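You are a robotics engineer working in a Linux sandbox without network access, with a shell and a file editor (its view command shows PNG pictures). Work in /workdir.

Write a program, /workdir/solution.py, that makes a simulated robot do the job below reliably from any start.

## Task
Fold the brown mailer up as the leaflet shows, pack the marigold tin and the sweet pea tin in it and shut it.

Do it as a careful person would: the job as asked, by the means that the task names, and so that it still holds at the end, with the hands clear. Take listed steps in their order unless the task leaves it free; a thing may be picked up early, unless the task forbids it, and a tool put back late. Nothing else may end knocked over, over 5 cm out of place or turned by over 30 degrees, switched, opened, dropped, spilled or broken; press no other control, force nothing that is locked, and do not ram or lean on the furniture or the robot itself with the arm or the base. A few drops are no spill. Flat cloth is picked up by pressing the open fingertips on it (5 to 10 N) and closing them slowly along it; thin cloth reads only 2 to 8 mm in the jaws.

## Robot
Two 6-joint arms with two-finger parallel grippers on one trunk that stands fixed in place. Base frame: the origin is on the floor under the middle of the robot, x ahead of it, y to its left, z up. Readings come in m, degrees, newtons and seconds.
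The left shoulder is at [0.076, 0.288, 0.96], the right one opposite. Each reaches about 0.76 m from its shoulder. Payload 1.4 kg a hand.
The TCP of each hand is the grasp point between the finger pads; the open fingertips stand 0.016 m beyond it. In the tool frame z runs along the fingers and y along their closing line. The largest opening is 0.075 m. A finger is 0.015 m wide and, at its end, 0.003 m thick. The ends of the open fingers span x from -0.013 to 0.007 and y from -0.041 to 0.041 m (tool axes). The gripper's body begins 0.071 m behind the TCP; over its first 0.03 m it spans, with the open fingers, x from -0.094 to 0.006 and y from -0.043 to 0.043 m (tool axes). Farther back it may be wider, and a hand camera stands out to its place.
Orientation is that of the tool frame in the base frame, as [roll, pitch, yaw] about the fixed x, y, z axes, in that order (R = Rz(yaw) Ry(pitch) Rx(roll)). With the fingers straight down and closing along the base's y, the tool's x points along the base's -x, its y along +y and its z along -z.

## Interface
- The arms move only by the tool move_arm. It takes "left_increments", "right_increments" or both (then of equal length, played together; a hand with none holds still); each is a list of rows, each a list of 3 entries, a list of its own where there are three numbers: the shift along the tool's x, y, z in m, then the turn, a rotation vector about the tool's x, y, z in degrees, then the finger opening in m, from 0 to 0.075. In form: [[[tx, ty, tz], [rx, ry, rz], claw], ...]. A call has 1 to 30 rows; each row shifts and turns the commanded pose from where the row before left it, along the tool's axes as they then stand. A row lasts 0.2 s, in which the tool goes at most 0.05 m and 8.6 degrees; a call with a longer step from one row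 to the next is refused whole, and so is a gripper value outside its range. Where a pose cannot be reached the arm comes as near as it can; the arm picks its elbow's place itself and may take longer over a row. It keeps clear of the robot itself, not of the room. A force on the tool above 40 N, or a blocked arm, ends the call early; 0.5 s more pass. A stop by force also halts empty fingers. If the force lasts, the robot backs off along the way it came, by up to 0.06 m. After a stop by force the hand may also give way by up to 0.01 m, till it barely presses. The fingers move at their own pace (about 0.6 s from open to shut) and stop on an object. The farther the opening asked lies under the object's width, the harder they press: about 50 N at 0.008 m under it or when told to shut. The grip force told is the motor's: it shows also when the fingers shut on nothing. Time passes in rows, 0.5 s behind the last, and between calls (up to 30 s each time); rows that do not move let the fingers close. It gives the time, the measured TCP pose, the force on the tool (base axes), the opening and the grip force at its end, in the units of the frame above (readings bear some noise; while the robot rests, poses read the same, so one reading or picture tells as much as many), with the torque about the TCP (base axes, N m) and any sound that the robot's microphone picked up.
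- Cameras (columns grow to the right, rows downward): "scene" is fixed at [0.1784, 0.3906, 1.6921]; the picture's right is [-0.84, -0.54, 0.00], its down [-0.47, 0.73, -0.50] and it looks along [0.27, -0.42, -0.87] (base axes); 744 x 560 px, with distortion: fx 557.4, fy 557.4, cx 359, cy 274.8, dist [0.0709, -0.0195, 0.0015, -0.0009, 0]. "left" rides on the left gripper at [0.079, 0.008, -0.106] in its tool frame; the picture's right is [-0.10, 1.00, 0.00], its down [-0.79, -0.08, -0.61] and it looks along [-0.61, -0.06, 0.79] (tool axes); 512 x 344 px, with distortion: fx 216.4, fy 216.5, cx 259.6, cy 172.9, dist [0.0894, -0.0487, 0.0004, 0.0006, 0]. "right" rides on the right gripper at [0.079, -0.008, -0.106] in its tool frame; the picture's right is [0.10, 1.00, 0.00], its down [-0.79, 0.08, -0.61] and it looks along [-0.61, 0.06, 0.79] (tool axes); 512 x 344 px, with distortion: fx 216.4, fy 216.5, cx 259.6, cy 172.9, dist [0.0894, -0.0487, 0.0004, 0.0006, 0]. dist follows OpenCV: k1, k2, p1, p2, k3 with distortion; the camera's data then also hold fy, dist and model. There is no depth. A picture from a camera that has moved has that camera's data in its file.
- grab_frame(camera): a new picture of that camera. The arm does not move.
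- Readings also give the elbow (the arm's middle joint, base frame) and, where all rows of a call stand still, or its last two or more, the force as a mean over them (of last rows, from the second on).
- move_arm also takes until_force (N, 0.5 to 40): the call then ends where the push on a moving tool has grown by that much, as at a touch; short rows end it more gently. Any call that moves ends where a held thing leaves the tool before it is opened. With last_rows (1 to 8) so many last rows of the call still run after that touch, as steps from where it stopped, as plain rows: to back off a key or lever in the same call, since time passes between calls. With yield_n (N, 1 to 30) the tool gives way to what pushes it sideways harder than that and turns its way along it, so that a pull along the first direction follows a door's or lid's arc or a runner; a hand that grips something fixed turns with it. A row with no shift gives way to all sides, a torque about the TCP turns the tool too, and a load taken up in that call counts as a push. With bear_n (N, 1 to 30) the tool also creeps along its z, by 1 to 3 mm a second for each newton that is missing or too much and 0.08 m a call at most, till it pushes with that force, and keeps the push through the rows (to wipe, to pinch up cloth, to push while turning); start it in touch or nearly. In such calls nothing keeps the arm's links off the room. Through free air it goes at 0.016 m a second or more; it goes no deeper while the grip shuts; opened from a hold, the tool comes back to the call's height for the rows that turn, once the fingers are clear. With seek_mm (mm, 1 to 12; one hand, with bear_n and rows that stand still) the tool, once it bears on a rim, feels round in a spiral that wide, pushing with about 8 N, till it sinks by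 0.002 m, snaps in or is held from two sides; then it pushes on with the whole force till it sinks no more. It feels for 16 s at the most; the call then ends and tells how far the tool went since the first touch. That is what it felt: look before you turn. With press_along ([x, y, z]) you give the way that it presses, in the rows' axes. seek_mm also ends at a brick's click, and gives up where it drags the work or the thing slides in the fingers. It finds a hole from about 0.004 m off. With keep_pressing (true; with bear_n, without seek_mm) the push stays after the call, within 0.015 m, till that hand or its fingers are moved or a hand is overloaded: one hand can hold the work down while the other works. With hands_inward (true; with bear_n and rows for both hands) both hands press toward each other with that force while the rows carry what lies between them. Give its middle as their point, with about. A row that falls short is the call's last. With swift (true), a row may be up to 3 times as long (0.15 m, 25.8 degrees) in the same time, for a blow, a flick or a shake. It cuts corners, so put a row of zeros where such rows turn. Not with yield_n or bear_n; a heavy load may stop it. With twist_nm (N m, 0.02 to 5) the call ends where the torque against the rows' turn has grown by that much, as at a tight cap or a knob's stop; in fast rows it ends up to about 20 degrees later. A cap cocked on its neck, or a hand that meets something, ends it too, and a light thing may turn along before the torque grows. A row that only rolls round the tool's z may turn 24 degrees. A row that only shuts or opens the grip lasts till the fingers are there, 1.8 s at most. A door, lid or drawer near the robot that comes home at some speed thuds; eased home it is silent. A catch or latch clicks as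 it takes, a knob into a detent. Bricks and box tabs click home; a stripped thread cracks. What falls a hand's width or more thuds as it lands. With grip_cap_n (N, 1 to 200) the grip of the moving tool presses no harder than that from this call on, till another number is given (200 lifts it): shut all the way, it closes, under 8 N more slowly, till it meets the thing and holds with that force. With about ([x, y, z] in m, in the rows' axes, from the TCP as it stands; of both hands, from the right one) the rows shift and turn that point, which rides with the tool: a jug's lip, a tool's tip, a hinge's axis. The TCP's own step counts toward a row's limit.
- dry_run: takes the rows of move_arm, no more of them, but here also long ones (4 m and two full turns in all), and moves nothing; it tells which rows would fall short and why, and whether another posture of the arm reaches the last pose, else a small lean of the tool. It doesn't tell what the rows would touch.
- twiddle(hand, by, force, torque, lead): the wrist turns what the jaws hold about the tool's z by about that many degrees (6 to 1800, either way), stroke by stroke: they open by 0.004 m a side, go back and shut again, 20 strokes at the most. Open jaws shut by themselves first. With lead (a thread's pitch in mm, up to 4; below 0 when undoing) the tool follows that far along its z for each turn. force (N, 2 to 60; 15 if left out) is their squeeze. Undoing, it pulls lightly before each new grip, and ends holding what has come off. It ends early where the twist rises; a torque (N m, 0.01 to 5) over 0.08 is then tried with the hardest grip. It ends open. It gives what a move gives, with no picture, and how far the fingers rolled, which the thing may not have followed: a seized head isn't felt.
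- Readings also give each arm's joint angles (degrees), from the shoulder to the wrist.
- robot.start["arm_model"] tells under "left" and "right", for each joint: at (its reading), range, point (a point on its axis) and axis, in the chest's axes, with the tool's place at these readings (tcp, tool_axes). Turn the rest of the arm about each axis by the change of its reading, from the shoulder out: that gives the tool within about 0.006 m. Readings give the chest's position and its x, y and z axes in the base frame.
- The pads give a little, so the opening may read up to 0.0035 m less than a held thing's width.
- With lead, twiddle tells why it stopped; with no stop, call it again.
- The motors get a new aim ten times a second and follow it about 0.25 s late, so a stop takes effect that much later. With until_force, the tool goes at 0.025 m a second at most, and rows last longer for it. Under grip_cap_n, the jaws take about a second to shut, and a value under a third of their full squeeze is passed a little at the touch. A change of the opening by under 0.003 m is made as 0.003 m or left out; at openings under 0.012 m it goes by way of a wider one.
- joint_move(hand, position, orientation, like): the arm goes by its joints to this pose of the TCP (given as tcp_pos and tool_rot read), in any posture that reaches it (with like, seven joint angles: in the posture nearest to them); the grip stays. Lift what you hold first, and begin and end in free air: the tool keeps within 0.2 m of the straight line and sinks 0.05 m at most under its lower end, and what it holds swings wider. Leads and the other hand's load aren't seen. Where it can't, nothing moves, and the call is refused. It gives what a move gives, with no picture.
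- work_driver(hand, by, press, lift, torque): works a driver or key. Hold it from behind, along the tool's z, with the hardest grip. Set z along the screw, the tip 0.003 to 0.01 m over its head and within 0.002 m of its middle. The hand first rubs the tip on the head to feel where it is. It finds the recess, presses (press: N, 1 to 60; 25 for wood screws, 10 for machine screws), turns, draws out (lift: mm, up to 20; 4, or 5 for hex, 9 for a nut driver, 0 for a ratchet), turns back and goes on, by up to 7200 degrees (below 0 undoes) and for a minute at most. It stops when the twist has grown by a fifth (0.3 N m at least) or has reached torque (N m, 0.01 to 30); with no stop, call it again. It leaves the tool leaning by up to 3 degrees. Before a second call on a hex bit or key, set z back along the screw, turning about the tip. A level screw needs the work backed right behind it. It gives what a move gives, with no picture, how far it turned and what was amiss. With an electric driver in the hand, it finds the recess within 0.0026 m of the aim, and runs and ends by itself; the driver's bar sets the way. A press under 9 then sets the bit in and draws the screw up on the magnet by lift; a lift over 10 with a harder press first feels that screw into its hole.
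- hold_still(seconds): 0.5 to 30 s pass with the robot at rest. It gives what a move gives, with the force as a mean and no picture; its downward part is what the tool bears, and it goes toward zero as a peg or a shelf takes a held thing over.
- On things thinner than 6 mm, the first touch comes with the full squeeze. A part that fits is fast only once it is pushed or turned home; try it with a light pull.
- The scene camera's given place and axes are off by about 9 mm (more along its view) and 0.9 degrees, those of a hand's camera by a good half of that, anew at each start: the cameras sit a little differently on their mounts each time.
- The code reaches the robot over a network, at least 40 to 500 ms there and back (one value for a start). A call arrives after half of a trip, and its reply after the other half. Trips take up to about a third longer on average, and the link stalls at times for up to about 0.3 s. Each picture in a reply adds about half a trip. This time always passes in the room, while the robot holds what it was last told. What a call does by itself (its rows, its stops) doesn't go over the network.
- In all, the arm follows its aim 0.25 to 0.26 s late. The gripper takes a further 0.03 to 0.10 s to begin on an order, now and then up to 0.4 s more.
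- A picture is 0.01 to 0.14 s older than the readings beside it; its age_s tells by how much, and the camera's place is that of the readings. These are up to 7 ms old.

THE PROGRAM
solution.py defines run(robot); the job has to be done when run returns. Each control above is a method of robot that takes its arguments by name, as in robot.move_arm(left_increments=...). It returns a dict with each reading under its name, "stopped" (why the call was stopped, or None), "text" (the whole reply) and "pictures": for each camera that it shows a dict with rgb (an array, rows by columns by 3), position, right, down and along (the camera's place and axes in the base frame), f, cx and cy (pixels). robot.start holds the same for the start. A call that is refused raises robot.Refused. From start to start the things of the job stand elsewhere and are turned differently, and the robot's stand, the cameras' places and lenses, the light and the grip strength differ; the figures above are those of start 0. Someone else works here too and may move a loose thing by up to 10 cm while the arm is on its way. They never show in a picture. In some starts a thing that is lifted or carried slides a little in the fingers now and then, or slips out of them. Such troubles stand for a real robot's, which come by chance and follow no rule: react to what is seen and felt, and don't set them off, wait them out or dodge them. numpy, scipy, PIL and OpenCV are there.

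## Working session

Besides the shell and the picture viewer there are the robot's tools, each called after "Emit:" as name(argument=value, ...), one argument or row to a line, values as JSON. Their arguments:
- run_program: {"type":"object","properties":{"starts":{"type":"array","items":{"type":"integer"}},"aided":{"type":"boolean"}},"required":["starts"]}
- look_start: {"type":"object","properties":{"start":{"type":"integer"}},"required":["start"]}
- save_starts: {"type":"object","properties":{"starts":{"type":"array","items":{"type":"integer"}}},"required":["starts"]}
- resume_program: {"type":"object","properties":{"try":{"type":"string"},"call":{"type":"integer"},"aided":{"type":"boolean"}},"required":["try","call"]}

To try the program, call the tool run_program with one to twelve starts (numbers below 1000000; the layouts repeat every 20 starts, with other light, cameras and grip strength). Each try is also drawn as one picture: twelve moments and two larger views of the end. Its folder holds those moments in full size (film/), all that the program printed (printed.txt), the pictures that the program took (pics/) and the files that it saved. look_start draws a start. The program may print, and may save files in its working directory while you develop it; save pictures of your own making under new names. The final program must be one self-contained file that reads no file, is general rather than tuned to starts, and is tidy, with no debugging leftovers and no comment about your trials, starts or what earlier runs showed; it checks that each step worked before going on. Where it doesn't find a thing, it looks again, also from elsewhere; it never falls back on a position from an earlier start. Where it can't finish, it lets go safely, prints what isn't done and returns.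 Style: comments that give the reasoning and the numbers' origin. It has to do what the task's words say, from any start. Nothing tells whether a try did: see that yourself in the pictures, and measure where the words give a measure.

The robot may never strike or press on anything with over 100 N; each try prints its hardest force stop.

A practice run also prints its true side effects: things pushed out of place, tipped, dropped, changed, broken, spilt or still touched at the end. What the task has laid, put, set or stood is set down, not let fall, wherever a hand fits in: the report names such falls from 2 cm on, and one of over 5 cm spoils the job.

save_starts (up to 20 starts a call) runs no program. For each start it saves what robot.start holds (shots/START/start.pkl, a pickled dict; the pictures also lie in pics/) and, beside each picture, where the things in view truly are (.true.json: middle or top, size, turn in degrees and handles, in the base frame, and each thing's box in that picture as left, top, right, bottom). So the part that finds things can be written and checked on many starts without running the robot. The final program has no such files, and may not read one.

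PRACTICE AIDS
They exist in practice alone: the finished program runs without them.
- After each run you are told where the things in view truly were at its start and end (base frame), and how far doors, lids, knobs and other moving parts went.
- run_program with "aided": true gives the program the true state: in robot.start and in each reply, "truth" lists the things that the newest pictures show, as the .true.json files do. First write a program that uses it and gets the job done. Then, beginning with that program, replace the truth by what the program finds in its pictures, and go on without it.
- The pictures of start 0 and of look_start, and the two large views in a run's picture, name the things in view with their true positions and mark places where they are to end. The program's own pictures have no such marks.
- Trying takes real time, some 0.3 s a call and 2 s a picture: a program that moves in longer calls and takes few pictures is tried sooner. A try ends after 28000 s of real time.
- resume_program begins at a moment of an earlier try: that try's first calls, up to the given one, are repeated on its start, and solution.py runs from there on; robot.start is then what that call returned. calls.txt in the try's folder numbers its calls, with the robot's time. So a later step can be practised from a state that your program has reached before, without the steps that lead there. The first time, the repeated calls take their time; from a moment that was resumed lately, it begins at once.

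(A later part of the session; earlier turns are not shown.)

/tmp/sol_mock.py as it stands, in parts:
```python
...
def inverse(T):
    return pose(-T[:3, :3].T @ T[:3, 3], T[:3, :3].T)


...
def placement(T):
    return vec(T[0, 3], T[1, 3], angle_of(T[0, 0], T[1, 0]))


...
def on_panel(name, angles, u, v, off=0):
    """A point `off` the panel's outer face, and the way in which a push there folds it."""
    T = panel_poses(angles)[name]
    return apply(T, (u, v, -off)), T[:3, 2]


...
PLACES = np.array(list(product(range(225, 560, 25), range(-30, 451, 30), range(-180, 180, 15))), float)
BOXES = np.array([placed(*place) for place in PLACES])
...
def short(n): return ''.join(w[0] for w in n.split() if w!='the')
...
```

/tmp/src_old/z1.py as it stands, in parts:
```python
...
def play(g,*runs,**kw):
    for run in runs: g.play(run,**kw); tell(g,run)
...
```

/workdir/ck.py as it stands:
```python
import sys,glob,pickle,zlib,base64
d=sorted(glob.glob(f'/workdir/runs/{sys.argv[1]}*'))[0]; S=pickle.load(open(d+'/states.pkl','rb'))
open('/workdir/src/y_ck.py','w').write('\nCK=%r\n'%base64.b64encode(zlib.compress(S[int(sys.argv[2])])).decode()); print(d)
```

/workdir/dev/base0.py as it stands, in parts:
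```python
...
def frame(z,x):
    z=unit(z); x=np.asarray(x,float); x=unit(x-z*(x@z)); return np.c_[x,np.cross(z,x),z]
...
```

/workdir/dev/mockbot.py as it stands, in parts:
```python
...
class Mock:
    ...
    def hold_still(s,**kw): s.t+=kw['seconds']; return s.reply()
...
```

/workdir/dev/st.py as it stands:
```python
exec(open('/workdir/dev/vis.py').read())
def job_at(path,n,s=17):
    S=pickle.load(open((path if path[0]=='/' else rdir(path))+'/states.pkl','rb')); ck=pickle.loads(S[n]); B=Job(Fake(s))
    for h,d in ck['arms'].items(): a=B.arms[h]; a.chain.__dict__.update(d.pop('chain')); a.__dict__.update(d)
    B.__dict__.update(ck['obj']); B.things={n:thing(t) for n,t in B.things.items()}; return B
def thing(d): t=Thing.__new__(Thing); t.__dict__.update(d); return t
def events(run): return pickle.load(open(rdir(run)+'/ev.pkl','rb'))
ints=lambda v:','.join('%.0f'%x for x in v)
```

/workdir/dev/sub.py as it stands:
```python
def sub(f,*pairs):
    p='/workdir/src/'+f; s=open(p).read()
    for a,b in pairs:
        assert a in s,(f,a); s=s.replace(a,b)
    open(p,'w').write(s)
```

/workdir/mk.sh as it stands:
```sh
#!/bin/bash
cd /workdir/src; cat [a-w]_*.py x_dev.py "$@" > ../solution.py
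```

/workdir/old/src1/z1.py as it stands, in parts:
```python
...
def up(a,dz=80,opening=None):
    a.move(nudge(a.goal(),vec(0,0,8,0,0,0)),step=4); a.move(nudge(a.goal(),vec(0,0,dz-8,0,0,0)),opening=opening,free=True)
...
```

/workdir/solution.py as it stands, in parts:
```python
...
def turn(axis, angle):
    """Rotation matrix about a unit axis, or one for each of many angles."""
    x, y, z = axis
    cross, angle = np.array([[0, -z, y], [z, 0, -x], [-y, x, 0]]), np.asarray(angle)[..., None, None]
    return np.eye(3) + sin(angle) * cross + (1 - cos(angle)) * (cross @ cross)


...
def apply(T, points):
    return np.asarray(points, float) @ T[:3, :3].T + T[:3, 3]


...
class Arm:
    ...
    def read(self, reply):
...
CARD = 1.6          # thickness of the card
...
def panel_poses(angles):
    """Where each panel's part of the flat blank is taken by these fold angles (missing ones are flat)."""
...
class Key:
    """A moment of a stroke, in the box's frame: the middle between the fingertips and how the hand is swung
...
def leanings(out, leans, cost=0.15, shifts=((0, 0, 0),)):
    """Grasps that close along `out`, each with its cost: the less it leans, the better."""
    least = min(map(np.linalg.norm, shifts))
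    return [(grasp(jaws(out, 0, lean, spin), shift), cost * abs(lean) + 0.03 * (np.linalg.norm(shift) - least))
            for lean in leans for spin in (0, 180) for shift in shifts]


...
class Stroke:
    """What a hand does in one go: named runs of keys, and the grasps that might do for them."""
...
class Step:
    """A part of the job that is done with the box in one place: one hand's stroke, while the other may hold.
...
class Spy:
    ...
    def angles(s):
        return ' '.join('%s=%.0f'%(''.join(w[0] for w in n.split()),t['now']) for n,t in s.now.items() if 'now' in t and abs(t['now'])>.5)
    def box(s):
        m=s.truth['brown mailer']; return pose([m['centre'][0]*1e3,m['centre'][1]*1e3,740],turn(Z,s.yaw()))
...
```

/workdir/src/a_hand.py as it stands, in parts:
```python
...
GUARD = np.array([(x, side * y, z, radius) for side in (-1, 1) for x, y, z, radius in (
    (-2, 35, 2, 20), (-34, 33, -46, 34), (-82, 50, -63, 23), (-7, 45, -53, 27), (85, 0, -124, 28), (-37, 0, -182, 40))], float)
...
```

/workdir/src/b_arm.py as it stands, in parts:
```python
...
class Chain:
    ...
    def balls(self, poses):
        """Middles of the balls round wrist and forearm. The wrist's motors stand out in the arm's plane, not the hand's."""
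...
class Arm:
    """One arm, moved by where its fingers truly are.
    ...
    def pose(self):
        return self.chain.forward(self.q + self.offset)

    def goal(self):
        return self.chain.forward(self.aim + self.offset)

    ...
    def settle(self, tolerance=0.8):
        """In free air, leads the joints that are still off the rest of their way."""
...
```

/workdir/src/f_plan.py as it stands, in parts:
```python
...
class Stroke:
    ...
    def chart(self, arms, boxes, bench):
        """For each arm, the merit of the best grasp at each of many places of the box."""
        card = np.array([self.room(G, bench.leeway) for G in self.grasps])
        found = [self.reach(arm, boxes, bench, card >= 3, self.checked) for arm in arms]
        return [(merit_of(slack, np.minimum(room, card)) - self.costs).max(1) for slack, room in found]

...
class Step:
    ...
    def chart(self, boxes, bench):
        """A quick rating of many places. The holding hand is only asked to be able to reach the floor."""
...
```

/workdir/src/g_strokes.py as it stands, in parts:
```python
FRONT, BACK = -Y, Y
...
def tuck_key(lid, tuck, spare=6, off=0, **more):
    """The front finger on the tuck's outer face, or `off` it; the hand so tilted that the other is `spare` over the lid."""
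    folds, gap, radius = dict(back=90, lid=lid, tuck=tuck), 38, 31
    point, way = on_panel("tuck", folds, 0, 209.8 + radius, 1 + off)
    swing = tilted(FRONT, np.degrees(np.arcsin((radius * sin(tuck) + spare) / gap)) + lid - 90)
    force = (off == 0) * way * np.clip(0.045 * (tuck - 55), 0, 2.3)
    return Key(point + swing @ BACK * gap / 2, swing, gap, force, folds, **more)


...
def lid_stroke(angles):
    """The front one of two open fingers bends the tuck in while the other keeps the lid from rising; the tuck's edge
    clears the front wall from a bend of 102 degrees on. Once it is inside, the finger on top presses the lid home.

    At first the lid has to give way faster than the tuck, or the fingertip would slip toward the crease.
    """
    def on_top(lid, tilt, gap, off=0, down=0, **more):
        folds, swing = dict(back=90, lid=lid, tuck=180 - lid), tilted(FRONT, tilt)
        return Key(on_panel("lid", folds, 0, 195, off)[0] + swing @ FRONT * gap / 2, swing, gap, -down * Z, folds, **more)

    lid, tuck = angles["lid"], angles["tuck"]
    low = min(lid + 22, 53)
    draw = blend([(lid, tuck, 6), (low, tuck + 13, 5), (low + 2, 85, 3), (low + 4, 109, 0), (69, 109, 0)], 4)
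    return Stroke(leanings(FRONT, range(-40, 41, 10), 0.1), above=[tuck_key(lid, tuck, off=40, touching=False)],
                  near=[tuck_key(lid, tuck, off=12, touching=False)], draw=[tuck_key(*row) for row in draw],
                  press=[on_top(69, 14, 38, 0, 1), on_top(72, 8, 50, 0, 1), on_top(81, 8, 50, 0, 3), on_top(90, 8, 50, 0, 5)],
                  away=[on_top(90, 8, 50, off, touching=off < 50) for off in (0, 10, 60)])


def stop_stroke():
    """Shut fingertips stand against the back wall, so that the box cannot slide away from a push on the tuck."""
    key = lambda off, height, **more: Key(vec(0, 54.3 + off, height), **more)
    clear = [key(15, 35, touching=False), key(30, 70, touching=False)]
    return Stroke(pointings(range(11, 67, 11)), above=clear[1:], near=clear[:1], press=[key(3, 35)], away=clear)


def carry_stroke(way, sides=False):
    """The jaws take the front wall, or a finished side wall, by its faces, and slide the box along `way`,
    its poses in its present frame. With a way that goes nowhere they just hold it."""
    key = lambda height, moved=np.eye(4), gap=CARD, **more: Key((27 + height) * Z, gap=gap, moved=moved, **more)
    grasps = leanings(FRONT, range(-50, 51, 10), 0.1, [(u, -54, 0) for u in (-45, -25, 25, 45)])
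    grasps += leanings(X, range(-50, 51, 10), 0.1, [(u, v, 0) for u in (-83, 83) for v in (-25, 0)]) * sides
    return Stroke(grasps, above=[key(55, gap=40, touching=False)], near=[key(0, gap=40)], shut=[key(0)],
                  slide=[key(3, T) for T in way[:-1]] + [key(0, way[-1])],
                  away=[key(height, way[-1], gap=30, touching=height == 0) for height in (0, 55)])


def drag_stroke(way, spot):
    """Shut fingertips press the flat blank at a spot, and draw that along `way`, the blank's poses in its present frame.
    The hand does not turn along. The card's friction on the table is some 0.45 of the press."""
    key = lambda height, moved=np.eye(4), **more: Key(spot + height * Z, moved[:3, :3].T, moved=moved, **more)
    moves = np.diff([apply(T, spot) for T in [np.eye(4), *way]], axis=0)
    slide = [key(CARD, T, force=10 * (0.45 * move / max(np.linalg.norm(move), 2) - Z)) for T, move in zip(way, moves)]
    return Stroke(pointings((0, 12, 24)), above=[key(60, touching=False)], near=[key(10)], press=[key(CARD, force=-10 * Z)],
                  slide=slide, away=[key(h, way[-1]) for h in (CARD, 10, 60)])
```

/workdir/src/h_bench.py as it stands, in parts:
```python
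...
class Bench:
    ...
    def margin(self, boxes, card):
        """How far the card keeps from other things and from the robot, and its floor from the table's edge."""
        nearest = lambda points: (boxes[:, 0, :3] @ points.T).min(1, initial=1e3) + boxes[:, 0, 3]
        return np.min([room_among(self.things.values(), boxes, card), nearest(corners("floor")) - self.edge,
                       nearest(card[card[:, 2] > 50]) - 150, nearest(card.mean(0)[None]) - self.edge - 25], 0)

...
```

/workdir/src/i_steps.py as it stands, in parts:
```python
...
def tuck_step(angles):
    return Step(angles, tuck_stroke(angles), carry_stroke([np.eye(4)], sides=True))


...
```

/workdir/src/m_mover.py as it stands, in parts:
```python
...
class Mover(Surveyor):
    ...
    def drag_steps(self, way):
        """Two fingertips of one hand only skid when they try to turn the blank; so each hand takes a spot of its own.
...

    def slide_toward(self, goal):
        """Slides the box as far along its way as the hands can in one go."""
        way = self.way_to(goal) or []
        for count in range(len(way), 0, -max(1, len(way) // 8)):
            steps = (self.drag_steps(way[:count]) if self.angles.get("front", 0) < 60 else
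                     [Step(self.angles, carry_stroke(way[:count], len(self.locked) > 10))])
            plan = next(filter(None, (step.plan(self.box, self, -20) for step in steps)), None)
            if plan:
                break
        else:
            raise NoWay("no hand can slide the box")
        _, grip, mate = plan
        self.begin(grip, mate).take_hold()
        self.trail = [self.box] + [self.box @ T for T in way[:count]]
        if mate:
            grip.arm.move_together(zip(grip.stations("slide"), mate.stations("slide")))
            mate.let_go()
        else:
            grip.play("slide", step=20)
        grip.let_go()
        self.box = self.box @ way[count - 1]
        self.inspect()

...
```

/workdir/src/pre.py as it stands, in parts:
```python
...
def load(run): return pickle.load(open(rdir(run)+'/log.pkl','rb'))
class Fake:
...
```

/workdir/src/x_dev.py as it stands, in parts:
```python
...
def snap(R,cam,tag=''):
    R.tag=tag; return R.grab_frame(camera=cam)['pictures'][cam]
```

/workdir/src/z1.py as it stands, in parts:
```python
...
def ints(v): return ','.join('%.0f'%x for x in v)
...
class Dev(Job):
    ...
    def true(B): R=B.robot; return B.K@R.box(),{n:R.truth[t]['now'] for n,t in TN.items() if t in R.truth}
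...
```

```bash
cd /workdir; cat > /tmp/e.py <<'E'
exec(open('/workdir/dev/sub.py').read())
s=open('/workdir/src/g_strokes.py').read()
a=s.index('def carry_stroke'); b=s.index('def drag_stroke')
s=s[:a]+'''def carry_stroke(way, grasps, point, swing=np.eye(3)):
    """The jaws take standing card by its faces, and slide the box along `way`, its poses in its present frame."""
    key = lambda height, moved=np.eye(4), gap=CARD, **more: Key(point + height * swing[:, 2], swing, gap, moved=moved, **more)
    return Stroke(grasps, above=[key(55, gap=40, touching=False)], near=[key(0, gap=40)], shut=[key(0)],
                  slide=[key(3, T) for T in way[:-1]] + [key(0, way[-1])],
                  away=[key(height, way[-1], gap=30, touching=height == 0) for height in (0, 55)])


def wall_carry(way, sides):
    """By the front wall, or by a finished side wall. With a way that goes nowhere the jaws just hold the box."""
    grasps = leanings(FRONT, range(-50, 51, 10), 0.1, [(u, -54, 0) for u in (-45, -25, 25, 45)])
    grasps += leanings(X, range(-50, 51, 10), 0.1, [(u, v, 0) for u in (-83, 83) for v in (-25, 0)]) * sides
    return carry_stroke(way, grasps, 27 * Z)


def tuck_carry(way, angles):
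    """By the tuck, while the lid stands up. The empty box is so light that the creases below hardly give."""
    T = panel_poses(angles)["tuck"]
    grasps = leanings(Y, range(-50, 51, 10), 0.1, [(u, 0, 0) for u in (-30, 0, 30)])
    return carry_stroke(way, grasps, apply(T, (0, 232, CARD / 2)), T[:3, :3] @ turn(X, -90))


'''+s[b:]
open('/workdir/src/g_strokes.py','w').write(s)
sub('i_steps.py',('carry_stroke([np.eye(4)], sides=True)','wall_carry([np.eye(4)], sides=True)'))
sub('m_mover.py',('''    def slide_toward(self, goal):''','''    def slide_steps(self, way):
        if self.angles.get("front", 0) > 60:
            return [Step(self.angles, wall_carry(way, len(self.locked) > 10))]
        return [Step(self.angles, tuck_carry(way, self.angles))] * (self.angles.get("back", 0) > 70) + self.drag_steps(way)

    def slide_toward(self, goal):'''),('''            steps = (self.drag_steps(way[:count]) if self.angles.get("front", 0) < 60 else
                     [Step(self.angles, carry_stroke(way[:count], len(self.locked) > 10))])
            plan = next(filter(None, (step.plan(self.box, self, -20) for step in steps)), None)
''','''            plan = next(filter(None, (step.plan(self.box, self, -20) for step in self.slide_steps(way[:count]))), None)
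'''))
E
python3 /tmp/e.py; ./mk.sh z1.py; cp solution.py /tmp/solA.py; cat dev/mockbot.py | cut -c1-250; nproc
```

```text
# kinematic stand-in with drawn pictures: catches Python errors before a real try
import sys,os,pickle,runpy,io,contextlib,numpy as np,cv2,time,glob,json
from scipy.spatial.transform import Rotation
g=runpy.run_path(os.environ.get('SOL','/workdir/solution.py'))['run'].__globals__; globals().update({k:v for k,v in g.items() if not k.startswith('__')})
class Mock:
    mock=True; Refused=OSError
    def __init__(s,n):
        s.st=st=pickle.load(open(f'/workdir/shots/{n}/start.pkl','rb')); s.start=st; s.T={}; s.q={}; s.op={}; s.ch={}; s.mount={}; s.t=0; s.calls=0; s.npics=0; s.tr={}
        for f in glob.glob(f'/workdir/shots/{n}/pics/*.true.json'):
            t=json.load(open(f)); s.tr.update({x['name']:x for x in (t if isinstance(t,list) else t.get('things',t))})
        for h in('left','right'): a=Arm(s,h); s.T[h],s.q[h],s.op[h],s.ch[h],s.mount[h]=a.told,a.q,.075,a.chain,a.mount
        m=s.tr['brown mailer']; s.box=placed(m['centre'][0]*1e3,m['centre'][1]*1e3,m['yaw']); s.angles={}; st['truth']=list(s.tr.values())
    def reply(s):
        r=dict(stopped=None,text='',t=s.t,truth=list(s.tr.values())); s.calls+=1
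        for h,T in s.T.items():
            s.q[h]=s.ch[h].solve(T,s.q[h])[0]
            r.update({h+'_tcp_pos':T[:3,3]/1e3,h+'_tool_rot':Rotation.from_matrix(T[:3,:3]).as_euler('xyz',degrees=True),h+'_joint angles':np.insert(s.q[h],2,0),h+'_wrist_force':[0,0,0],h+'_torque':[0,0,0],h+'_opening':s.op[h],h+'_grasp_force':0})
        return r
    def move_arm(s,**kw):
        for h in s.T:
            for t,r,o in kw.get(h+'_increments',[]):
                assert np.linalg.norm(t)<=.05 and np.linalg.norm(r)<=8.6 and 0<=o<=.075,(t,r,o)
                s.T[h]=s.T[h]@pose(np.array(t)*1e3,from_rotvec(r)); s.cap=kw.get('grip_cap_n',getattr(s,'cap',0)); s.op[h]=.052 if s.cap==25 else o; s.q[h]=s.ch[h].solve(s.T[h],s.q[h])[0]; s.t+=.2
        s.t+=.8; return s.reply()
    def joint_move(s,hand,position,orientation,**kw):
        s.T[hand]=pose(np.array(position)*1e3,Rotation.from_euler('xyz',orientation,degrees=True).as_matrix()); return s.reply()
    def hold_still(s,**kw): s.t+=kw['seconds']; return s.reply()
    def dry_run(s,**kw): return {}
    def grab_frame(s,camera):
        p=dict(s.st['pictures'][camera]); s.npics+=1
        if camera!='scene':
            C=s.T[camera]@s.mount[camera]; p.update(position=C[:3,3]/1e3,right=C[:3,0],down=C[:3,1],along=C[:3,2]); im=np.full_like(p['rgb'],190)
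            def poly(P,col):
                P=P[(P-C[:3,3])@C[:3,2]>15]
                if len(P)>2: cv2.fillPoly(im,[np.round(8*np.clip(project(p,C,P),-3000,3000)).astype(np.int32)],col,cv2.LINE_AA,3)
            for n,T in panel_poses(s.angles).items(): poly(apply(s.box@T,RIMS[n]),(200,168,130))
            if 'marigold tin' in s.tr and 'sweet pea tin' in s.tr:
                cs=[np.array(s.tr[n]['centre'])*1e3 for n in TINS]; poly(apply(placed(*(cs[0]+cs[1])[:2]/2,angle_of(*(cs[0]-cs[1])[:2])+90),[(55,100,11),(-55,100,11),(-55,-100,11),(55,-100,11)]),(200,168,130))
                for c,col in zip(cs,((235,120,45),(130,80,170))): poly(c+ring(26.5,13),col)
            for sd in(-1,1): poly(apply(s.T[camera],[(6.2,sd*(s.op[camera]*500+y),z) for y,z in((0,16),(2.4,16),(25,-45),(0,-45))]),(50,50,50))
            p['rgb']=im
        return dict(pictures={camera:p},truth=list(s.tr.values()))
os.makedirs('/tmp/mock',exist_ok=True); os.chdir('/tmp/mock')
Arm.settle=lambda s,tolerance=0:None; Arm.learn=lambda s,b:None; Arm.command_for=lambda s,q,push:s.chain.forward(q)
if __name__=='__main__':
  for n in [int(a) for a in sys.argv[1:] if a!='-v']:
    M=Mock(n); t=time.time(); LOG.clear(); W.states.clear(); os.makedirs(f'/tmp/mock/{n}',exist_ok=True); os.chdir(f'/tmp/mock/{n}')
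    try: run(M)
    except Exception:
        import traceback; e=sys.exc_info(); print([(f.name,f.line[:100]) for f in traceback.extract_tb(e[2])][-3:],repr(e[1]))
    print(open('story.txt').read() if '-v' in sys.argv else '','mock',n,'sim %.0f s, %d calls, %d pics, cpu %.0f s'%(M.t,M.calls,M.npics,time.time()-t))
2
```

```bash
cd /workdir; cat > mockall.sh <<'E'
#!/bin/bash
# usage: mockall.sh solfile starts...
S=$1; shift; export OMP_NUM_THREADS=1 OPENBLAS_NUM_THREADS=1 SOL=$S
printf '%s\n' "$@" | xargs -P2 -I{} sh -c 'python3 /workdir/dev/mockbot.py {} 2>&1 | tr "\n" " " | cut -c1-330; echo' > /tmp/mockall.txt 2>&1
E
chmod +x mockall.sh; (nohup ./mockall.sh /tmp/solA.py 2 12 0 1 3 4 5 6 7 8 10 11 13 14 15 16 18 19 9 17 >/dev/null 2>&1 &)
cat > src/t1.py <<'E'
def report(B,grip,tag):
    R=B.robot; snap(R,'scene'); snap(R,grip.arm.partner.hand); box,A=B.true(); T=inverse(B.box)@grip.arm.pose(); G=inverse(B.box)@grip.arm.goal()
    print(tag,'L%.0f T%.0f b%.0f f%.0f'%(A['lid'],A['tuck'],A['back'],A['front']),'box',ints(placement(inverse(B.box)@box)),'tip',ints(apply(T,16*Z)),'off',ints(apply(T,16*Z)-apply(G,16*Z)),'F',ints(B.box[:3,:3].T@grip.arm.force),file=sys.__stdout__ if 0 else OUT)
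import sys; OUT=sys.stdout
def setup(B):
    def shut(grip):
        grip.play("near", step=15, free=True); grip.arm.settle(); report(B,grip,'near')
        ks=grip.stroke.runs['draw']
        for k in range(0,len(ks),2):
            grip.play(ks[k:k+2],step=5); report(B,grip,'%.0f/%.0f'%(ks[k+1].angles['lid'],ks[k+1].angles['tuck']))
        for k in grip.stroke.runs['press']:
            grip.play([k],step=4); report(B,grip,'p%.0f'%k.angles['lid'])
        raise KeyboardInterrupt
    B.tasks[-1]=B.tasks[-1]._replace(work=shut)
E
python3 ck.py 080_start17 1150; ./mk.sh y_ck.py z1.py t1.py
```

```text
/workdir/runs/080_start17
```

Emit:
resume_program(
  try="080_start17",
  call=1150,
  aided=true,
)

```text
start 17: the program ran to its end; ended at 3067 s after 49 calls; force stops 0; side effects: wj mailer lid is still touched; picture: runs/082_start17/film.png
truly, at the start (base frame, m): brown mailer middle [0.356, 0.076, 0.741], turned -77.0 degrees; marigold tin middle [0.4, -0.254, 0.764], turned -82.0 degrees; brown mailer inside top [0.36, 0.076, 0.742], turned -77.0 degrees; sweet pea tin middle [0.49, -0.235, 0.764], turned -74.0 degrees; brown mailer front wall middle [0.279, 0.058, 0.741], turned to 0.0 degrees (shut 90.0, open 0.0); brown mailer left front ear middle [0.256, 0.162, 0.741], turned to -0.0 degrees (shut 90.0, open 0.0); brown mailer left outer wall middle [0.331, 0.185, 0.741], turned to -0.0 degrees (shut 90.0, open 0.0); brown mailer left wall top middle [0.324, 0.212, 0.741], turned to 0.0 degrees (shut 90.0, open 0.0); brown mailer back wall middle [0.434, 0.094, 0.741], turned to -0.0 degrees (shut 90.0, open 0.0); brown mailer left back ear middle [0.408, 0.197, 0.741], turned to 0.0 degrees (shut 90.0, open 0.0); brown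 mailer right front ear middle [0.304, -0.046, 0.741], turned to -0.0 degrees (shut 90.0, open 0.0); brown mailer right outer wall middle [0.381, -0.034, 0.741], turned to -0.0 degrees (shut 90.0, open 0.0); brown mailer left inner wall middle [0.318, 0.239, 0.741], turned to 0.0 degrees (shut 90.0, open 0.0); seed tin board middle [0.445, -0.244, 0.745], turned -78.0 degrees; brown mailer right wall top middle [0.388, -0.061, 0.741], turned to 0.0 degrees (shut 90.0, open 0.0); brown mailer right back ear middle [0.456, -0.011, 0.741], turned to 0.0 degrees (shut 90.0, open 0.0)
truly, at the end (base frame, m): brown mailer middle [0.4, 0.012, 0.741], turned 16.0 degrees; brown mailer back wall middle [0.386, 0.063, 0.767], turned to 91.5 degrees (shut 90.0, open 0.0); brown mailer tuck flap middle [0.419, -0.053, 0.778], turned to 48.4 degrees (shut 90.0, open 0.0); brown mailer front wall middle [0.415, -0.039, 0.767], turned to 91.5 degrees (shut 90.0, open 0.0); brown mailer lid middle [0.4, 0.012, 0.794], turned to 87.4 degrees (shut 90.0, open 0.0); brown mailer left lid wing middle [0.328, -0.011, 0.775], turned to 95.0 degrees (shut 90.0, open 0.0); brown mailer left wall top middle [0.32, -0.011, 0.793], turned to 87.5 degrees (shut 90.0, open 0.0); brown mailer left inner wall middle [0.322, -0.01, 0.768], turned to 91.8 degrees (shut 90.0, open 0.0); brown mailer left outer wall middle [0.317, -0.011, 0.767], turned to 89.5 degrees (shut 90.0, open 0.0); brown mailer right wall top middle [0.481, 0.035, 0.793], turned to 88.2 degrees (shut 90.0, open 0.0); brown mailer right inner wall middle [0.478, 0.034, 0.768], turned to 91.7 degrees (shut 90.0, open 0.0); seed tin board middle [0.445, -0.244, 0.745], turned -78.0 degrees; mailer leaflet middle [0.794,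 0.151, 0.873], turned -93.0 degrees
truly, parts that move: brown mailer front wall turns from 90 (shut) to 0 (open) degrees: 0 at the start, 0 to 162.9 on the way, 91.5 at the end; brown mailer left front ear turns from 90 (shut) to 0 (open) degrees: -0 at the start, -73.2 to 152.7 on the way, 89.5 at the end; brown mailer left outer wall turns from 90 (shut) to 0 (open) degrees: -0 at the start, -6.6 to 91.8 on the way, 89.5 at the end; brown mailer left wall top turns from 90 (shut) to 0 (open) degrees: 0 at the start, 0 to 96.1 on the way, 87.5 at the end; brown mailer back wall turns from 90 (shut) to 0 (open) degrees: -0 at the start, -0.1 to 163.1 on the way, 91.5 at the end; brown mailer left back ear turns from 90 (shut) to 0 (open) degrees: 0 at the start, -73.5 to 144.4 on the way, 89.5 at the end; brown mailer right front ear turns from 90 (shut) to 0 (open) degrees: -0 at the start, -73.2 to 153 on the way, 89.5 at the end; brown mailer right outer wall turns from 90 (shut) to 0 (open) degrees: -0 at the start, -0.1 to 90.5 on the way, 89.5 at the end
near L28 T50 b91 f90 box -2,2,0 tip -0,-8,161 off -0,-1,-1 F -2,-2,-2
41/54 L38 T54 b91 f90 box -2,2,0 tip 0,-28,137 off 1,-1,3 F 7,4,2
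52/60 L49 T61 b91 f90 box -2,2,0 tip 0,-41,119 off 0,-0,4 F 3,1,1
53/73 L52 T70 b91 f90 box -2,2,0 tip -0,-42,109 off -0,-2,0 F -0,0,3
54/85 L53 T80 b91 f90 box -1,4,-0 tip -1,-36,101 off -1,1,-1 F 1,-1,3
55/97 L56 T86 b91 f90 box -1,4,-0 tip -1,-33,96 off -1,-1,0 F -5,-3,2
56/109 L57 T95 b91 f90 box -1,4,-0 tip 1,-26,92 off 1,-1,2 F -5,-3,2
63/109 L63 T102 b91 f90 box -1,4,0 tip 0,-27,81 off 1,2,1 F -3,-2,2
69/109 L63 T103 b91 f90 box -1,4,0 tip 2,-29,79 off 2,3,8 F -1,-1,5
p69 L64 T63 b92 f90 box 0,-0,-1 tip 3,-49,87 off 3,0,4 F 1,1,-1
p72 L68 T59 b92 f90 box 0,-1,-2 tip 2,-55,81 off 3,2,1 F -3,-0,1
p81 L83 T59 b92 f90 box -1,-2,-2 tip -3,-60,59 off -3,-0,-7 F -1,-0,2
p90 L87 T49 b92 f92 box -1,-2,-2 tip -5,-61,52 off -5,-0,-1 F 1,1,9
halted 1199 calls, cpu 2 again: {'flfei': 2, 'sbw': 2, 'sfw': 4, 'rlf': 3, 'rrfi': 7, 'frw': 2} help 0
```

```bash
cd /workdir; cat > /tmp/e.py <<'E'
exec(open('/workdir/dev/sub.py').read())
sub('g_strokes.py',('''38, 31
    point, way = on_panel("tuck", folds, 0, 209.8 + radius, 1 + off)''','''40, 33
    point, way = on_panel("tuck", folds, 0, 209.8 + radius, 1 + off)'''),
('np.clip(0.045 * (tuck - 55), 0, 2.3)','np.clip(0.045 * (tuck - 55), 0, 2.6)'),
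('(low + 4, 109, 0), (69, 109, 0)], 4)','(low + 3, TEND, 1), (70, TEND, 1)], 4)'),
('press=[on_top(69, 14, 38, 0, 1), on_top(72, 8, 50, 0, 1), on_top(81','press=[tuck_key(72, 105, 0), on_top(73, 14, 46, 0, 1), on_top(75, 8, 50, 0, 1), on_top(82'),
('press=[key(3, 35)]','press=[key(1.5, 38)]'))
E
python3 /tmp/e.py; cat > src/t1.py <<'E'
def report(B,grip,tag):
    R=B.robot; snap(R,'scene'); snap(R,grip.arm.partner.hand); box,A=B.true(); T=inverse(B.box)@grip.arm.pose(); G=inverse(B.box)@grip.arm.goal()
    print(tag,'L%.0f T%.0f'%(A['lid'],A['tuck']),'box',ints(placement(inverse(B.box)@box)),'off',ints(apply(T,16*Z)-apply(G,16*Z)),file=OUT)
import sys; OUT=sys.stdout; TEND=140
def setup(B):
    def shut(grip):
        grip.play("near", step=15, free=True); grip.arm.settle()
        ks=grip.stroke.runs['draw']
        for k in range(0,len(ks),2):
            grip.play(ks[k:k+2],step=5)
            if k>3: report(B,grip,'%.0f/%.0f'%(ks[k+1].angles['lid'],ks[k+1].angles['tuck']))
        for k in grip.stroke.runs['press']:
            grip.play([k],step=4); report(B,grip,'p%.0f'%k.angles['lid'])
        grip.play("away", step=12); B.robot.hold_still(seconds=5); report(B,grip,'end')
        raise KeyboardInterrupt
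    B.tasks[-1]=B.tasks[-1]._replace(work=shut)
E
./mk.sh y_ck.py z1.py t1.py; cat /tmp/mockall.txt
```

```text
DONE 464 calls, cpu 121 again: {} help 0  mock 12 sim 1201 s, 434 calls, 30 pics, cpu 123 s 

DONE 496 calls, cpu 151 again: {} help 0  mock 2 sim 1283 s, 468 calls, 28 pics, cpu 153 s 

DONE 483 calls, cpu 130 again: {} help 0  mock 0 sim 1230 s, 454 calls, 29 pics, cpu 131 s 

DONE 475 calls, cpu 130 again: {} help 0  mock 3 sim 1236 s, 447 calls, 28 pics, cpu 131 s 

STOP 8 attempts to prise the front flap have failed 181 calls, cpu 271 again: {'pff': 8} help 0  mock 1 sim 466 s, 157 calls, 24 pics, cpu 275 s 

DONE 488 calls, cpu 132 again: {} help 0  mock 4 sim 1234 s, 460 calls, 28 pics, cpu 135 s 

DONE 457 calls, cpu 131 again: {} help 0  mock 5 sim 1175 s, 429 calls, 28 pics, cpu 134 s 

DONE 480 calls, cpu 131 again: {} help 0  mock 6 sim 1239 s, 452 calls, 28 pics, cpu 133 s 

DONE 478 calls, cpu 122 again: {} help 0  mock 7 sim 1200 s, 450 calls, 28 pics, cpu 124 s 

DONE 464 calls, cpu 139 again: {} help 0  mock 8 sim 1240 s, 435 calls, 29 pics, cpu 141 s 

DONE 500 calls, cpu 131 again: {} help 0  mock 10 sim 1289 s, 472 calls, 28 pics, cpu 133 s 

DONE 442 calls, cpu 108 again: {} help 0  mock 11 sim 1169 s, 414 calls, 28 pics, cpu 109 s 

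DONE 471 calls, cpu 141 again: {} help 0  mock 13 sim 1187 s, 442 calls, 29 pics, cpu 143 s 

DONE 455 calls, cpu 118 again: {} help 0  mock 15 sim 1178 s, 425 calls, 30 pics, cpu 120 s 

STOP 8 attempts to prise the front flap have failed 131 calls, cpu 207 again: {'pff': 8} help 0  mock 14 sim 334 s, 106 calls, 25 pics, cpu 210 s 

DONE 468 calls, cpu 140 again: {} help 0  mock 16 sim 1199 s, 440 calls, 28 pics, cpu 141 s 

DONE 474 calls, cpu 155 again: {} help 0  mock 18 sim 1186 s, 445 calls, 29 pics, cpu 157 s 

DONE 497 calls, cpu 146 again: {} help 0  mock 19 sim 1298 s, 469 calls, 28 pics, cpu 148 s 

DONE 448 calls, cpu 139 again: {} help 0  mock 9 sim 1124 s, 420 calls, 28 pics, cpu 141 s 

DONE 440 calls, cpu 126 again: {} help 0  mock 17 sim 1144 s, 411 calls, 29 pics, cpu 127 s 
```

Emit:
resume_program(
  try="080_start17",
  call=1150,
  aided=true,
)

```text
start 17: the program ran to its end; ended at 3195 s after 96 calls; force stops 0; side effects: none; picture: runs/083_start17/film.png
truly, at the start (base frame, m): brown mailer middle [0.356, 0.076, 0.741], turned -77.0 degrees; marigold tin middle [0.4, -0.254, 0.764], turned -82.0 degrees; brown mailer inside top [0.36, 0.076, 0.742], turned -77.0 degrees; sweet pea tin middle [0.49, -0.235, 0.764], turned -74.0 degrees; brown mailer front wall middle [0.279, 0.058, 0.741], turned to 0.0 degrees (shut 90.0, open 0.0); brown mailer left front ear middle [0.256, 0.162, 0.741], turned to -0.0 degrees (shut 90.0, open 0.0); brown mailer left outer wall middle [0.331, 0.185, 0.741], turned to -0.0 degrees (shut 90.0, open 0.0); brown mailer left wall top middle [0.324, 0.212, 0.741], turned to 0.0 degrees (shut 90.0, open 0.0); brown mailer back wall middle [0.434, 0.094, 0.741], turned to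 -0.0 degrees (shut 90.0, open 0.0); brown mailer left back ear middle [0.408, 0.197, 0.741], turned to 0.0 degrees (shut 90.0, open 0.0); brown mailer right front ear middle [0.304, -0.046, 0.741], turned to -0.0 degrees (shut 90.0, open 0.0); brown mailer right outer wall middle [0.381, -0.034, 0.741], turned to -0.0 degrees (shut 90.0, open 0.0); brown mailer left inner wall middle [0.318, 0.239, 0.741], turned to 0.0 degrees (shut 90.0, open 0.0); seed tin board middle [0.445, -0.244, 0.745], turned -78.0 degrees; brown mailer right wall top middle [0.388, -0.061, 0.741], turned to 0.0 degrees (shut 90.0, open 0.0); brown mailer right back ear middle [0.456, -0.011, 0.741], turned to 0.0 degrees (shut 90.0, open 0.0)
truly, at the end (base frame, m): brown mailer back wall middle [0.348, 0.046, 0.767], turned to 91.3 degrees (shut 90.0, open 0.0); brown mailer lid middle [0.391, 0.014, 0.791], turned to 90.9 degrees (shut 90.0, open 0.0); brown mailer front wall middle [0.434, -0.018, 0.767], turned to 89.1 degrees (shut 90.0, open 0.0); brown mailer tuck flap middle [0.433, -0.016, 0.766], turned to 88.6 degrees (shut 90.0, open 0.0); brown mailer right lid wing middle [0.437, 0.074, 0.772], turned to 97.5 degrees (shut 90.0, open 0.0); brown mailer right wall top middle [0.441, 0.082, 0.793], turned to 88.2 degrees (shut 90.0, open 0.0); brown mailer right inner wall middle [0.439, 0.08, 0.768], turned to 91.7 degrees (shut 90.0, open 0.0); brown mailer right outer wall middle [0.442, 0.084, 0.767], turned to 89.5 degrees (shut 90.0, open 0.0); brown mailer left wall top middle [0.341, -0.053, 0.793], turned to 87.7 degrees (shut 90.0, open 0.0); brown mailer left lid wing middle [0.347, -0.047, 0.772], turned to 95.0 degrees (shut 90.0, open 0.0); brown mailer left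 inner wall middle [0.343, -0.051, 0.768], turned to 91.8 degrees (shut 90.0, open 0.0); brown mailer left outer wall middle [0.34, -0.055, 0.767], turned to 89.5 degrees (shut 90.0, open 0.0); seed tin board middle [0.445, -0.244, 0.745], turned -78.0 degrees; mailer leaflet middle [0.794, 0.151, 0.873], turned -93.0 degrees
truly, parts that move: brown mailer front wall turns from 90 (shut) to 0 (open) degrees: 0 at the start, 0 to 91.5 on the way, 89.1 at the end; brown mailer left front ear turns from 90 (shut) to 0 (open) degrees: -0 at the start, -0 to -0 on the way, -0 at the end; brown mailer left outer wall turns from 90 (shut) to 0 (open) degrees: -0 at the start, -0 to 90.5 on the way, 89.5 at the end; brown mailer left wall top turns from 90 (shut) to 0 (open) degrees: 0 at the start, 0 to 87.8 on the way, 87.7 at the end; brown mailer back wall turns from 90 (shut) to 0 (open) degrees: -0 at the start, -0 to 91.5 on the way, 91.3 at the end; brown mailer left back ear turns from 90 (shut) to 0 (open) degrees: 0 at the start, 0 to 0 on the way, 0 at the end; brown mailer right front ear turns from 90 (shut) to 0 (open) degrees: -0 at the start, -0 to -0 on the way, -0 at the end; brown mailer right outer wall turns from 90 (shut) to 0 (open) degrees: -0 at the start, -0 to 89.5 on the way, 89.5 at the end
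49/73 L50 T69 box -1,1,0 off 0,-1,-1
50/85 L51 T80 box -1,3,0 off 0,1,-1
51/112 L51 T105 box -1,4,0 off 0,2,2
51/140 L48 T126 box -0,5,0 off 2,2,9
61/140 L57 T126 box -0,5,1 off 2,1,9
70/140 L67 T126 box 0,5,1 off 3,0,8
p72 L67 T117 box -0,6,1 off 2,11,4
p73 L66 T103 box -5,-18,5 off -2,2,-0
p75 L68 T103 box -5,-18,5 off -2,3,0
p82 L82 T97 box -5,-18,5 off -4,1,-5
p90 L91 T89 box -5,-18,5 off -5,1,-4
end L91 T89 box -5,-18,5 off 0,-0,-1
halted 1246 calls, cpu 8 again: {'flfei': 2, 'sbw': 2, 'sfw': 4, 'rlf': 3, 'rrfi': 7, 'frw': 2, 'sl': 3} help 0
```

```bash
cd /workdir; cat runs/083_start17/story.txt | cut -c1-300; for s in 1 14; do cut -c1-200 /tmp/mock/$s/story.txt | head -7; done
```

```text
1150 sl ;r 20~12 ;! the right arm stopped: row 22 (row 22: the arm would meet the other arm;short by 0.012 m and 1.0 degrees) ['begin', 'begin', 'come'] ;1 0.76 |
1165 sl ;r 30~12 ;! the right arm stopped: row 23 (row 23: the arm would meet the other arm;short by 0.012 m and 1.0 degrees) ['begin', 'begin', 'come'] ;3 0.76 |
1180 sl ;to 375,0,45 ;r 30~12 ;5 0.77 | slid18 ;r 20~12
halted

survey 74 205,174,-76 edge 80 l 727,175,-16 mt 243,-78,0 spt 336,-82,0 b 293,-84,90 scene 15
74 plif ;to 300,450,-75 ;l 24 ;to 300,450,-75 ;l 0 ;l 24
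113 prif ;l 12
126 pff ;to 350,360,-180 ;l 24 ;to 350,360,-180 ;l 24 ;to 350,360,-180 ;l 0 ;to 350,360,-180 ;l 24 ;to 350,360,-180 ;to 350,360,-180 ;to 350,360,-180 ;! no hand can slide the box ['arrange', 'bring_to
178 pff ;to 350,360,-180 ;to 350,360,-180 ;to 350,360,-180 ;! no hand can slide the box ['arrange', 'bring_to_hand', 'slide_toward']
178 pff ;to 350,360,-180 ;to 350,360,-180 ;to 350,360,-180 ;! no hand can slide the box ['arrange', 'bring_to_hand', 'slide_toward']

survey 77 325,211,-87 edge 200 l 780,189,4 mt 339,-239,0 spt 401,-170,0 b 374,-206,138 scene 15
77 plif ;to 325,450,-75 ;l 0 ;l 18
102 prif ;l 18
115 pff ;to 350,420,-30 ;l 24 ;to 350,420,-30 ;to 350,420,-45 ;to 350,420,-45 ;! no hand can slide the box ['arrange', 'bring_to_hand', 'slide_toward']
128 pff ;to 350,420,-45 ;to 350,420,-45 ;to 350,420,-45 ;! no hand can slide the box ['arrange', 'bring_to_hand', 'slide_toward']
128 pff ;to 350,420,-45 ;to 350,420,-45 ;to 350,420,-45 ;! no hand can slide the box ['arrange', 'bring_to_hand', 'slide_toward']
```

```bash
cd /workdir; cat > /tmp/b2.py <<'E'
exec(open('/workdir/dev/st.py').read())
for s in(14,1):
    S=pickle.load(open(f'/tmp/mock/{s}/states.pkl','rb')); n=sorted(S)[0]; B=job_at(f'/tmp/mock/{s}',n,s)
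    print(s,ints(placement(B.box)),{k:ints(placement(t.place)) for k,t in B.things.items()})
    for t in B.tasks[:6]:
        st=t.step(t.before); c=st.chart(BOXES,B); p=st.plan(B.box,B); k=np.argsort(-c)[:4]
        print(short(t.name),'here',p and round(p[0]),'margin',B.margin(B.box[None],st.stroke.rim).round(),'best',[(ints(PLACES[i]),round(c[i])) for i in k],'n>0',(c>0).sum(),'n>0,y<=330',((c>0)&(PLACES[:,1]<=330)).sum())
E
OMP_NUM_THREADS=1 python3 /tmp/b2.py
cat > /tmp/b3.py <<'E'
exec(open('/workdir/dev/st.py').read())
import glob
for d in sorted(glob.glob('/workdir/runs/07[0-9]_*')+glob.glob('/workdir/runs/08[0-9]_*')):
    try: M=pickle.load(open(d+'/mov.pkl','rb'))
    except Exception: continue
    s=int(d.split('start')[1]); A={h:Arm(Fake(s),h) for h in('left','right')}
    for m in M:
        for k,v in m['r'].items():
            if 'other arm' in str(v):
                h=m['hand'][0]
                for a in A.values(): a.read(m['r'])
                G={g:apply(a.told,GUARD[:,:3]) for g,a in A.items()}; o='left' if h=='right' else 'right'
                D=cdist(G[h],G[o])-GUARD[:,3][:,None]-GUARD[:,3]; Bl={g:a.chain.balls(a.told) for g,a in A.items()}
                D2=cdist(G[h],Bl[o])-GUARD[:,3][:,None]; D3=cdist(Bl[h],G[o])-GUARD[:,3]; D4=cdist(Bl[h],Bl[o])
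                print(d[-11:],m['n'],h,'GG %.0f'%D.min(),np.unravel_index(D.argmin(),D.shape)[0]%6,np.unravel_index(D.argmin(),D.shape)[1]%6,'G-ball',ints(D2.min(0)),'ball-G',ints(D3.min(1)),'bb %.0f'%D4.min(),ints(np.unravel_index(D4.argmin(),D4.shape)))
E
OMP_NUM_THREADS=1 python3 /tmp/b3.py
```

```text
14 325,211,-87 {'leaflet': '780,189,4', 'marigold tin': '339,-239,0', 'sweet pea tin': '401,-170,0', 'board': '374,-206,138'}
ptlif here None margin [-10.] best [('325,390,-135', 12), ('350,420,105', 12), ('350,420,90', 12), ('350,420,-150', 12)] n>0 503 n>0,y<=330 330
ptrif here None margin [-10.] best [('350,330,45', 12), ('350,300,90', 12), ('350,300,75', 12), ('350,300,60', 12)] n>0 560 n>0,y<=330 382
ptff here None margin [-10.] best [('325,120,15', 12), ('325,120,120', 12), ('325,450,-15', 12), ('325,90,0', 12)] n>0 737 n>0,y<=330 494
pttf here None margin [-10.] best [('275,360,-90', 12), ('275,330,-90', 12), ('275,270,-90', 12), ('350,450,15', 12)] n>0 253 n>0,y<=330 164
rtbw here None margin [-4.] best [('375,30,0', 4), ('350,60,0', 4), ('350,30,0', 4), ('325,30,0', 4)] n>0 24 n>0,y<=330 24
rtfw here None margin [40.] best [('325,240,0', 9), ('325,300,0', 9), ('325,270,0', 9), ('325,210,15', 9)] n>0 182 n>0,y<=330 176
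1 205,174,-76 {'leaflet': '727,175,-16', 'marigold tin': '243,-78,0', 'sweet pea tin': '336,-82,0', 'board': '293,-84,90'}
ptlif here None margin [3.] best [('300,210,105', 12), ('225,360,-180', 12), ('225,330,165', 12), ('225,330,150', 12)] n>0 633 n>0,y<=330 259
ptrif here None margin [3.] best [('275,420,45', 12), ('275,450,-45', 12), ('325,300,75', 12), ('325,300,90', 12)] n>0 803 n>0,y<=330 401
ptff here None margin [4.] best [('300,240,30', 12), ('325,330,0', 12), ('325,330,-15', 12), ('325,390,45', 12)] n>0 788 n>0,y<=330 373
pttf here None margin [4.] best [('275,420,-45', 12), ('225,450,-45', 12), ('225,450,-60', 12), ('225,450,-75', 12)] n>0 570 n>0,y<=330 236
rtbw here None margin [-45.] best [('325,360,-180', -4), ('350,360,-180', -4), ('300,390,-180', -7), ('325,360,-165', -8)] n>0 0 n>0,y<=330 0
rtfw here None margin [-26.] best [('325,270,15', 9), ('325,270,0', 9), ('325,300,0', 9), ('300,270,15', 9)] n>0 52 n>0,y<=330 42
083_start17 1155 right GG 18 3 4 G-ball 99,112,48,70,118,149,186 ball-G 166,161,235,245,269,303,345 bb 130 1,3
083_start17 1170 right GG 31 1 5 G-ball 77,89,48,79,131,160,200 ball-G 163,162,243,283,315,354,399 bb 134 1,3
```

```bash
cd /workdir; cat > /tmp/b3.py <<'E'
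exec(open('/workdir/dev/st.py').read())
import glob
R=[]
for d in sorted(glob.glob('/workdir/runs/07[0-9]_*')+glob.glob('/workdir/runs/08[0-9]_*')):
    try: M=pickle.load(open(d+'/mov.pkl','rb'))
    except Exception: continue
    s=int(d.split('start')[1]); A={h:Arm(Fake(s),h) for h in('left','right')}
    for m in M:
        if 'out of reach' in str(m['r'].keys()) : continue
        T=m['cmd']
        if np.linalg.norm(T['left'][:3,3]-T['right'][:3,3])>350: continue
        G={g:apply(T[g],GUARD[:,:3]) for g in A}; Bl={g:a.chain.balls(T[g]) for g,a in A.items()}
        D=cdist(G['left'],G['right'])-GUARD[:,3][:,None]-GUARD[:,3]
        D2=np.minimum((cdist(G['left'],Bl['right'])-GUARD[:,3][:,None]).min(0),(cdist(G['right'],Bl['left'])-GUARD[:,3][:,None]).min(0))
        R.append([D.min(),*D2,cdist(Bl['left'],Bl['right']).min()])
R=np.array(R); print(len(R)); print(np.sort(R,0)[[0,2,10,30]].round())
E
OMP_NUM_THREADS=1 python3 /tmp/b3.py
```

```text
1627
[[-43.  21.  11.  52.  71. 106. 130. 155.  81.]
 [-41.  25.  18.  68.  73. 107. 133. 161.  82.]
 [-34.  53.  35.  72.  85. 121. 155. 176.  92.]
 [-17.  59.  47.  96. 112. 149. 174. 200. 104.]]
```

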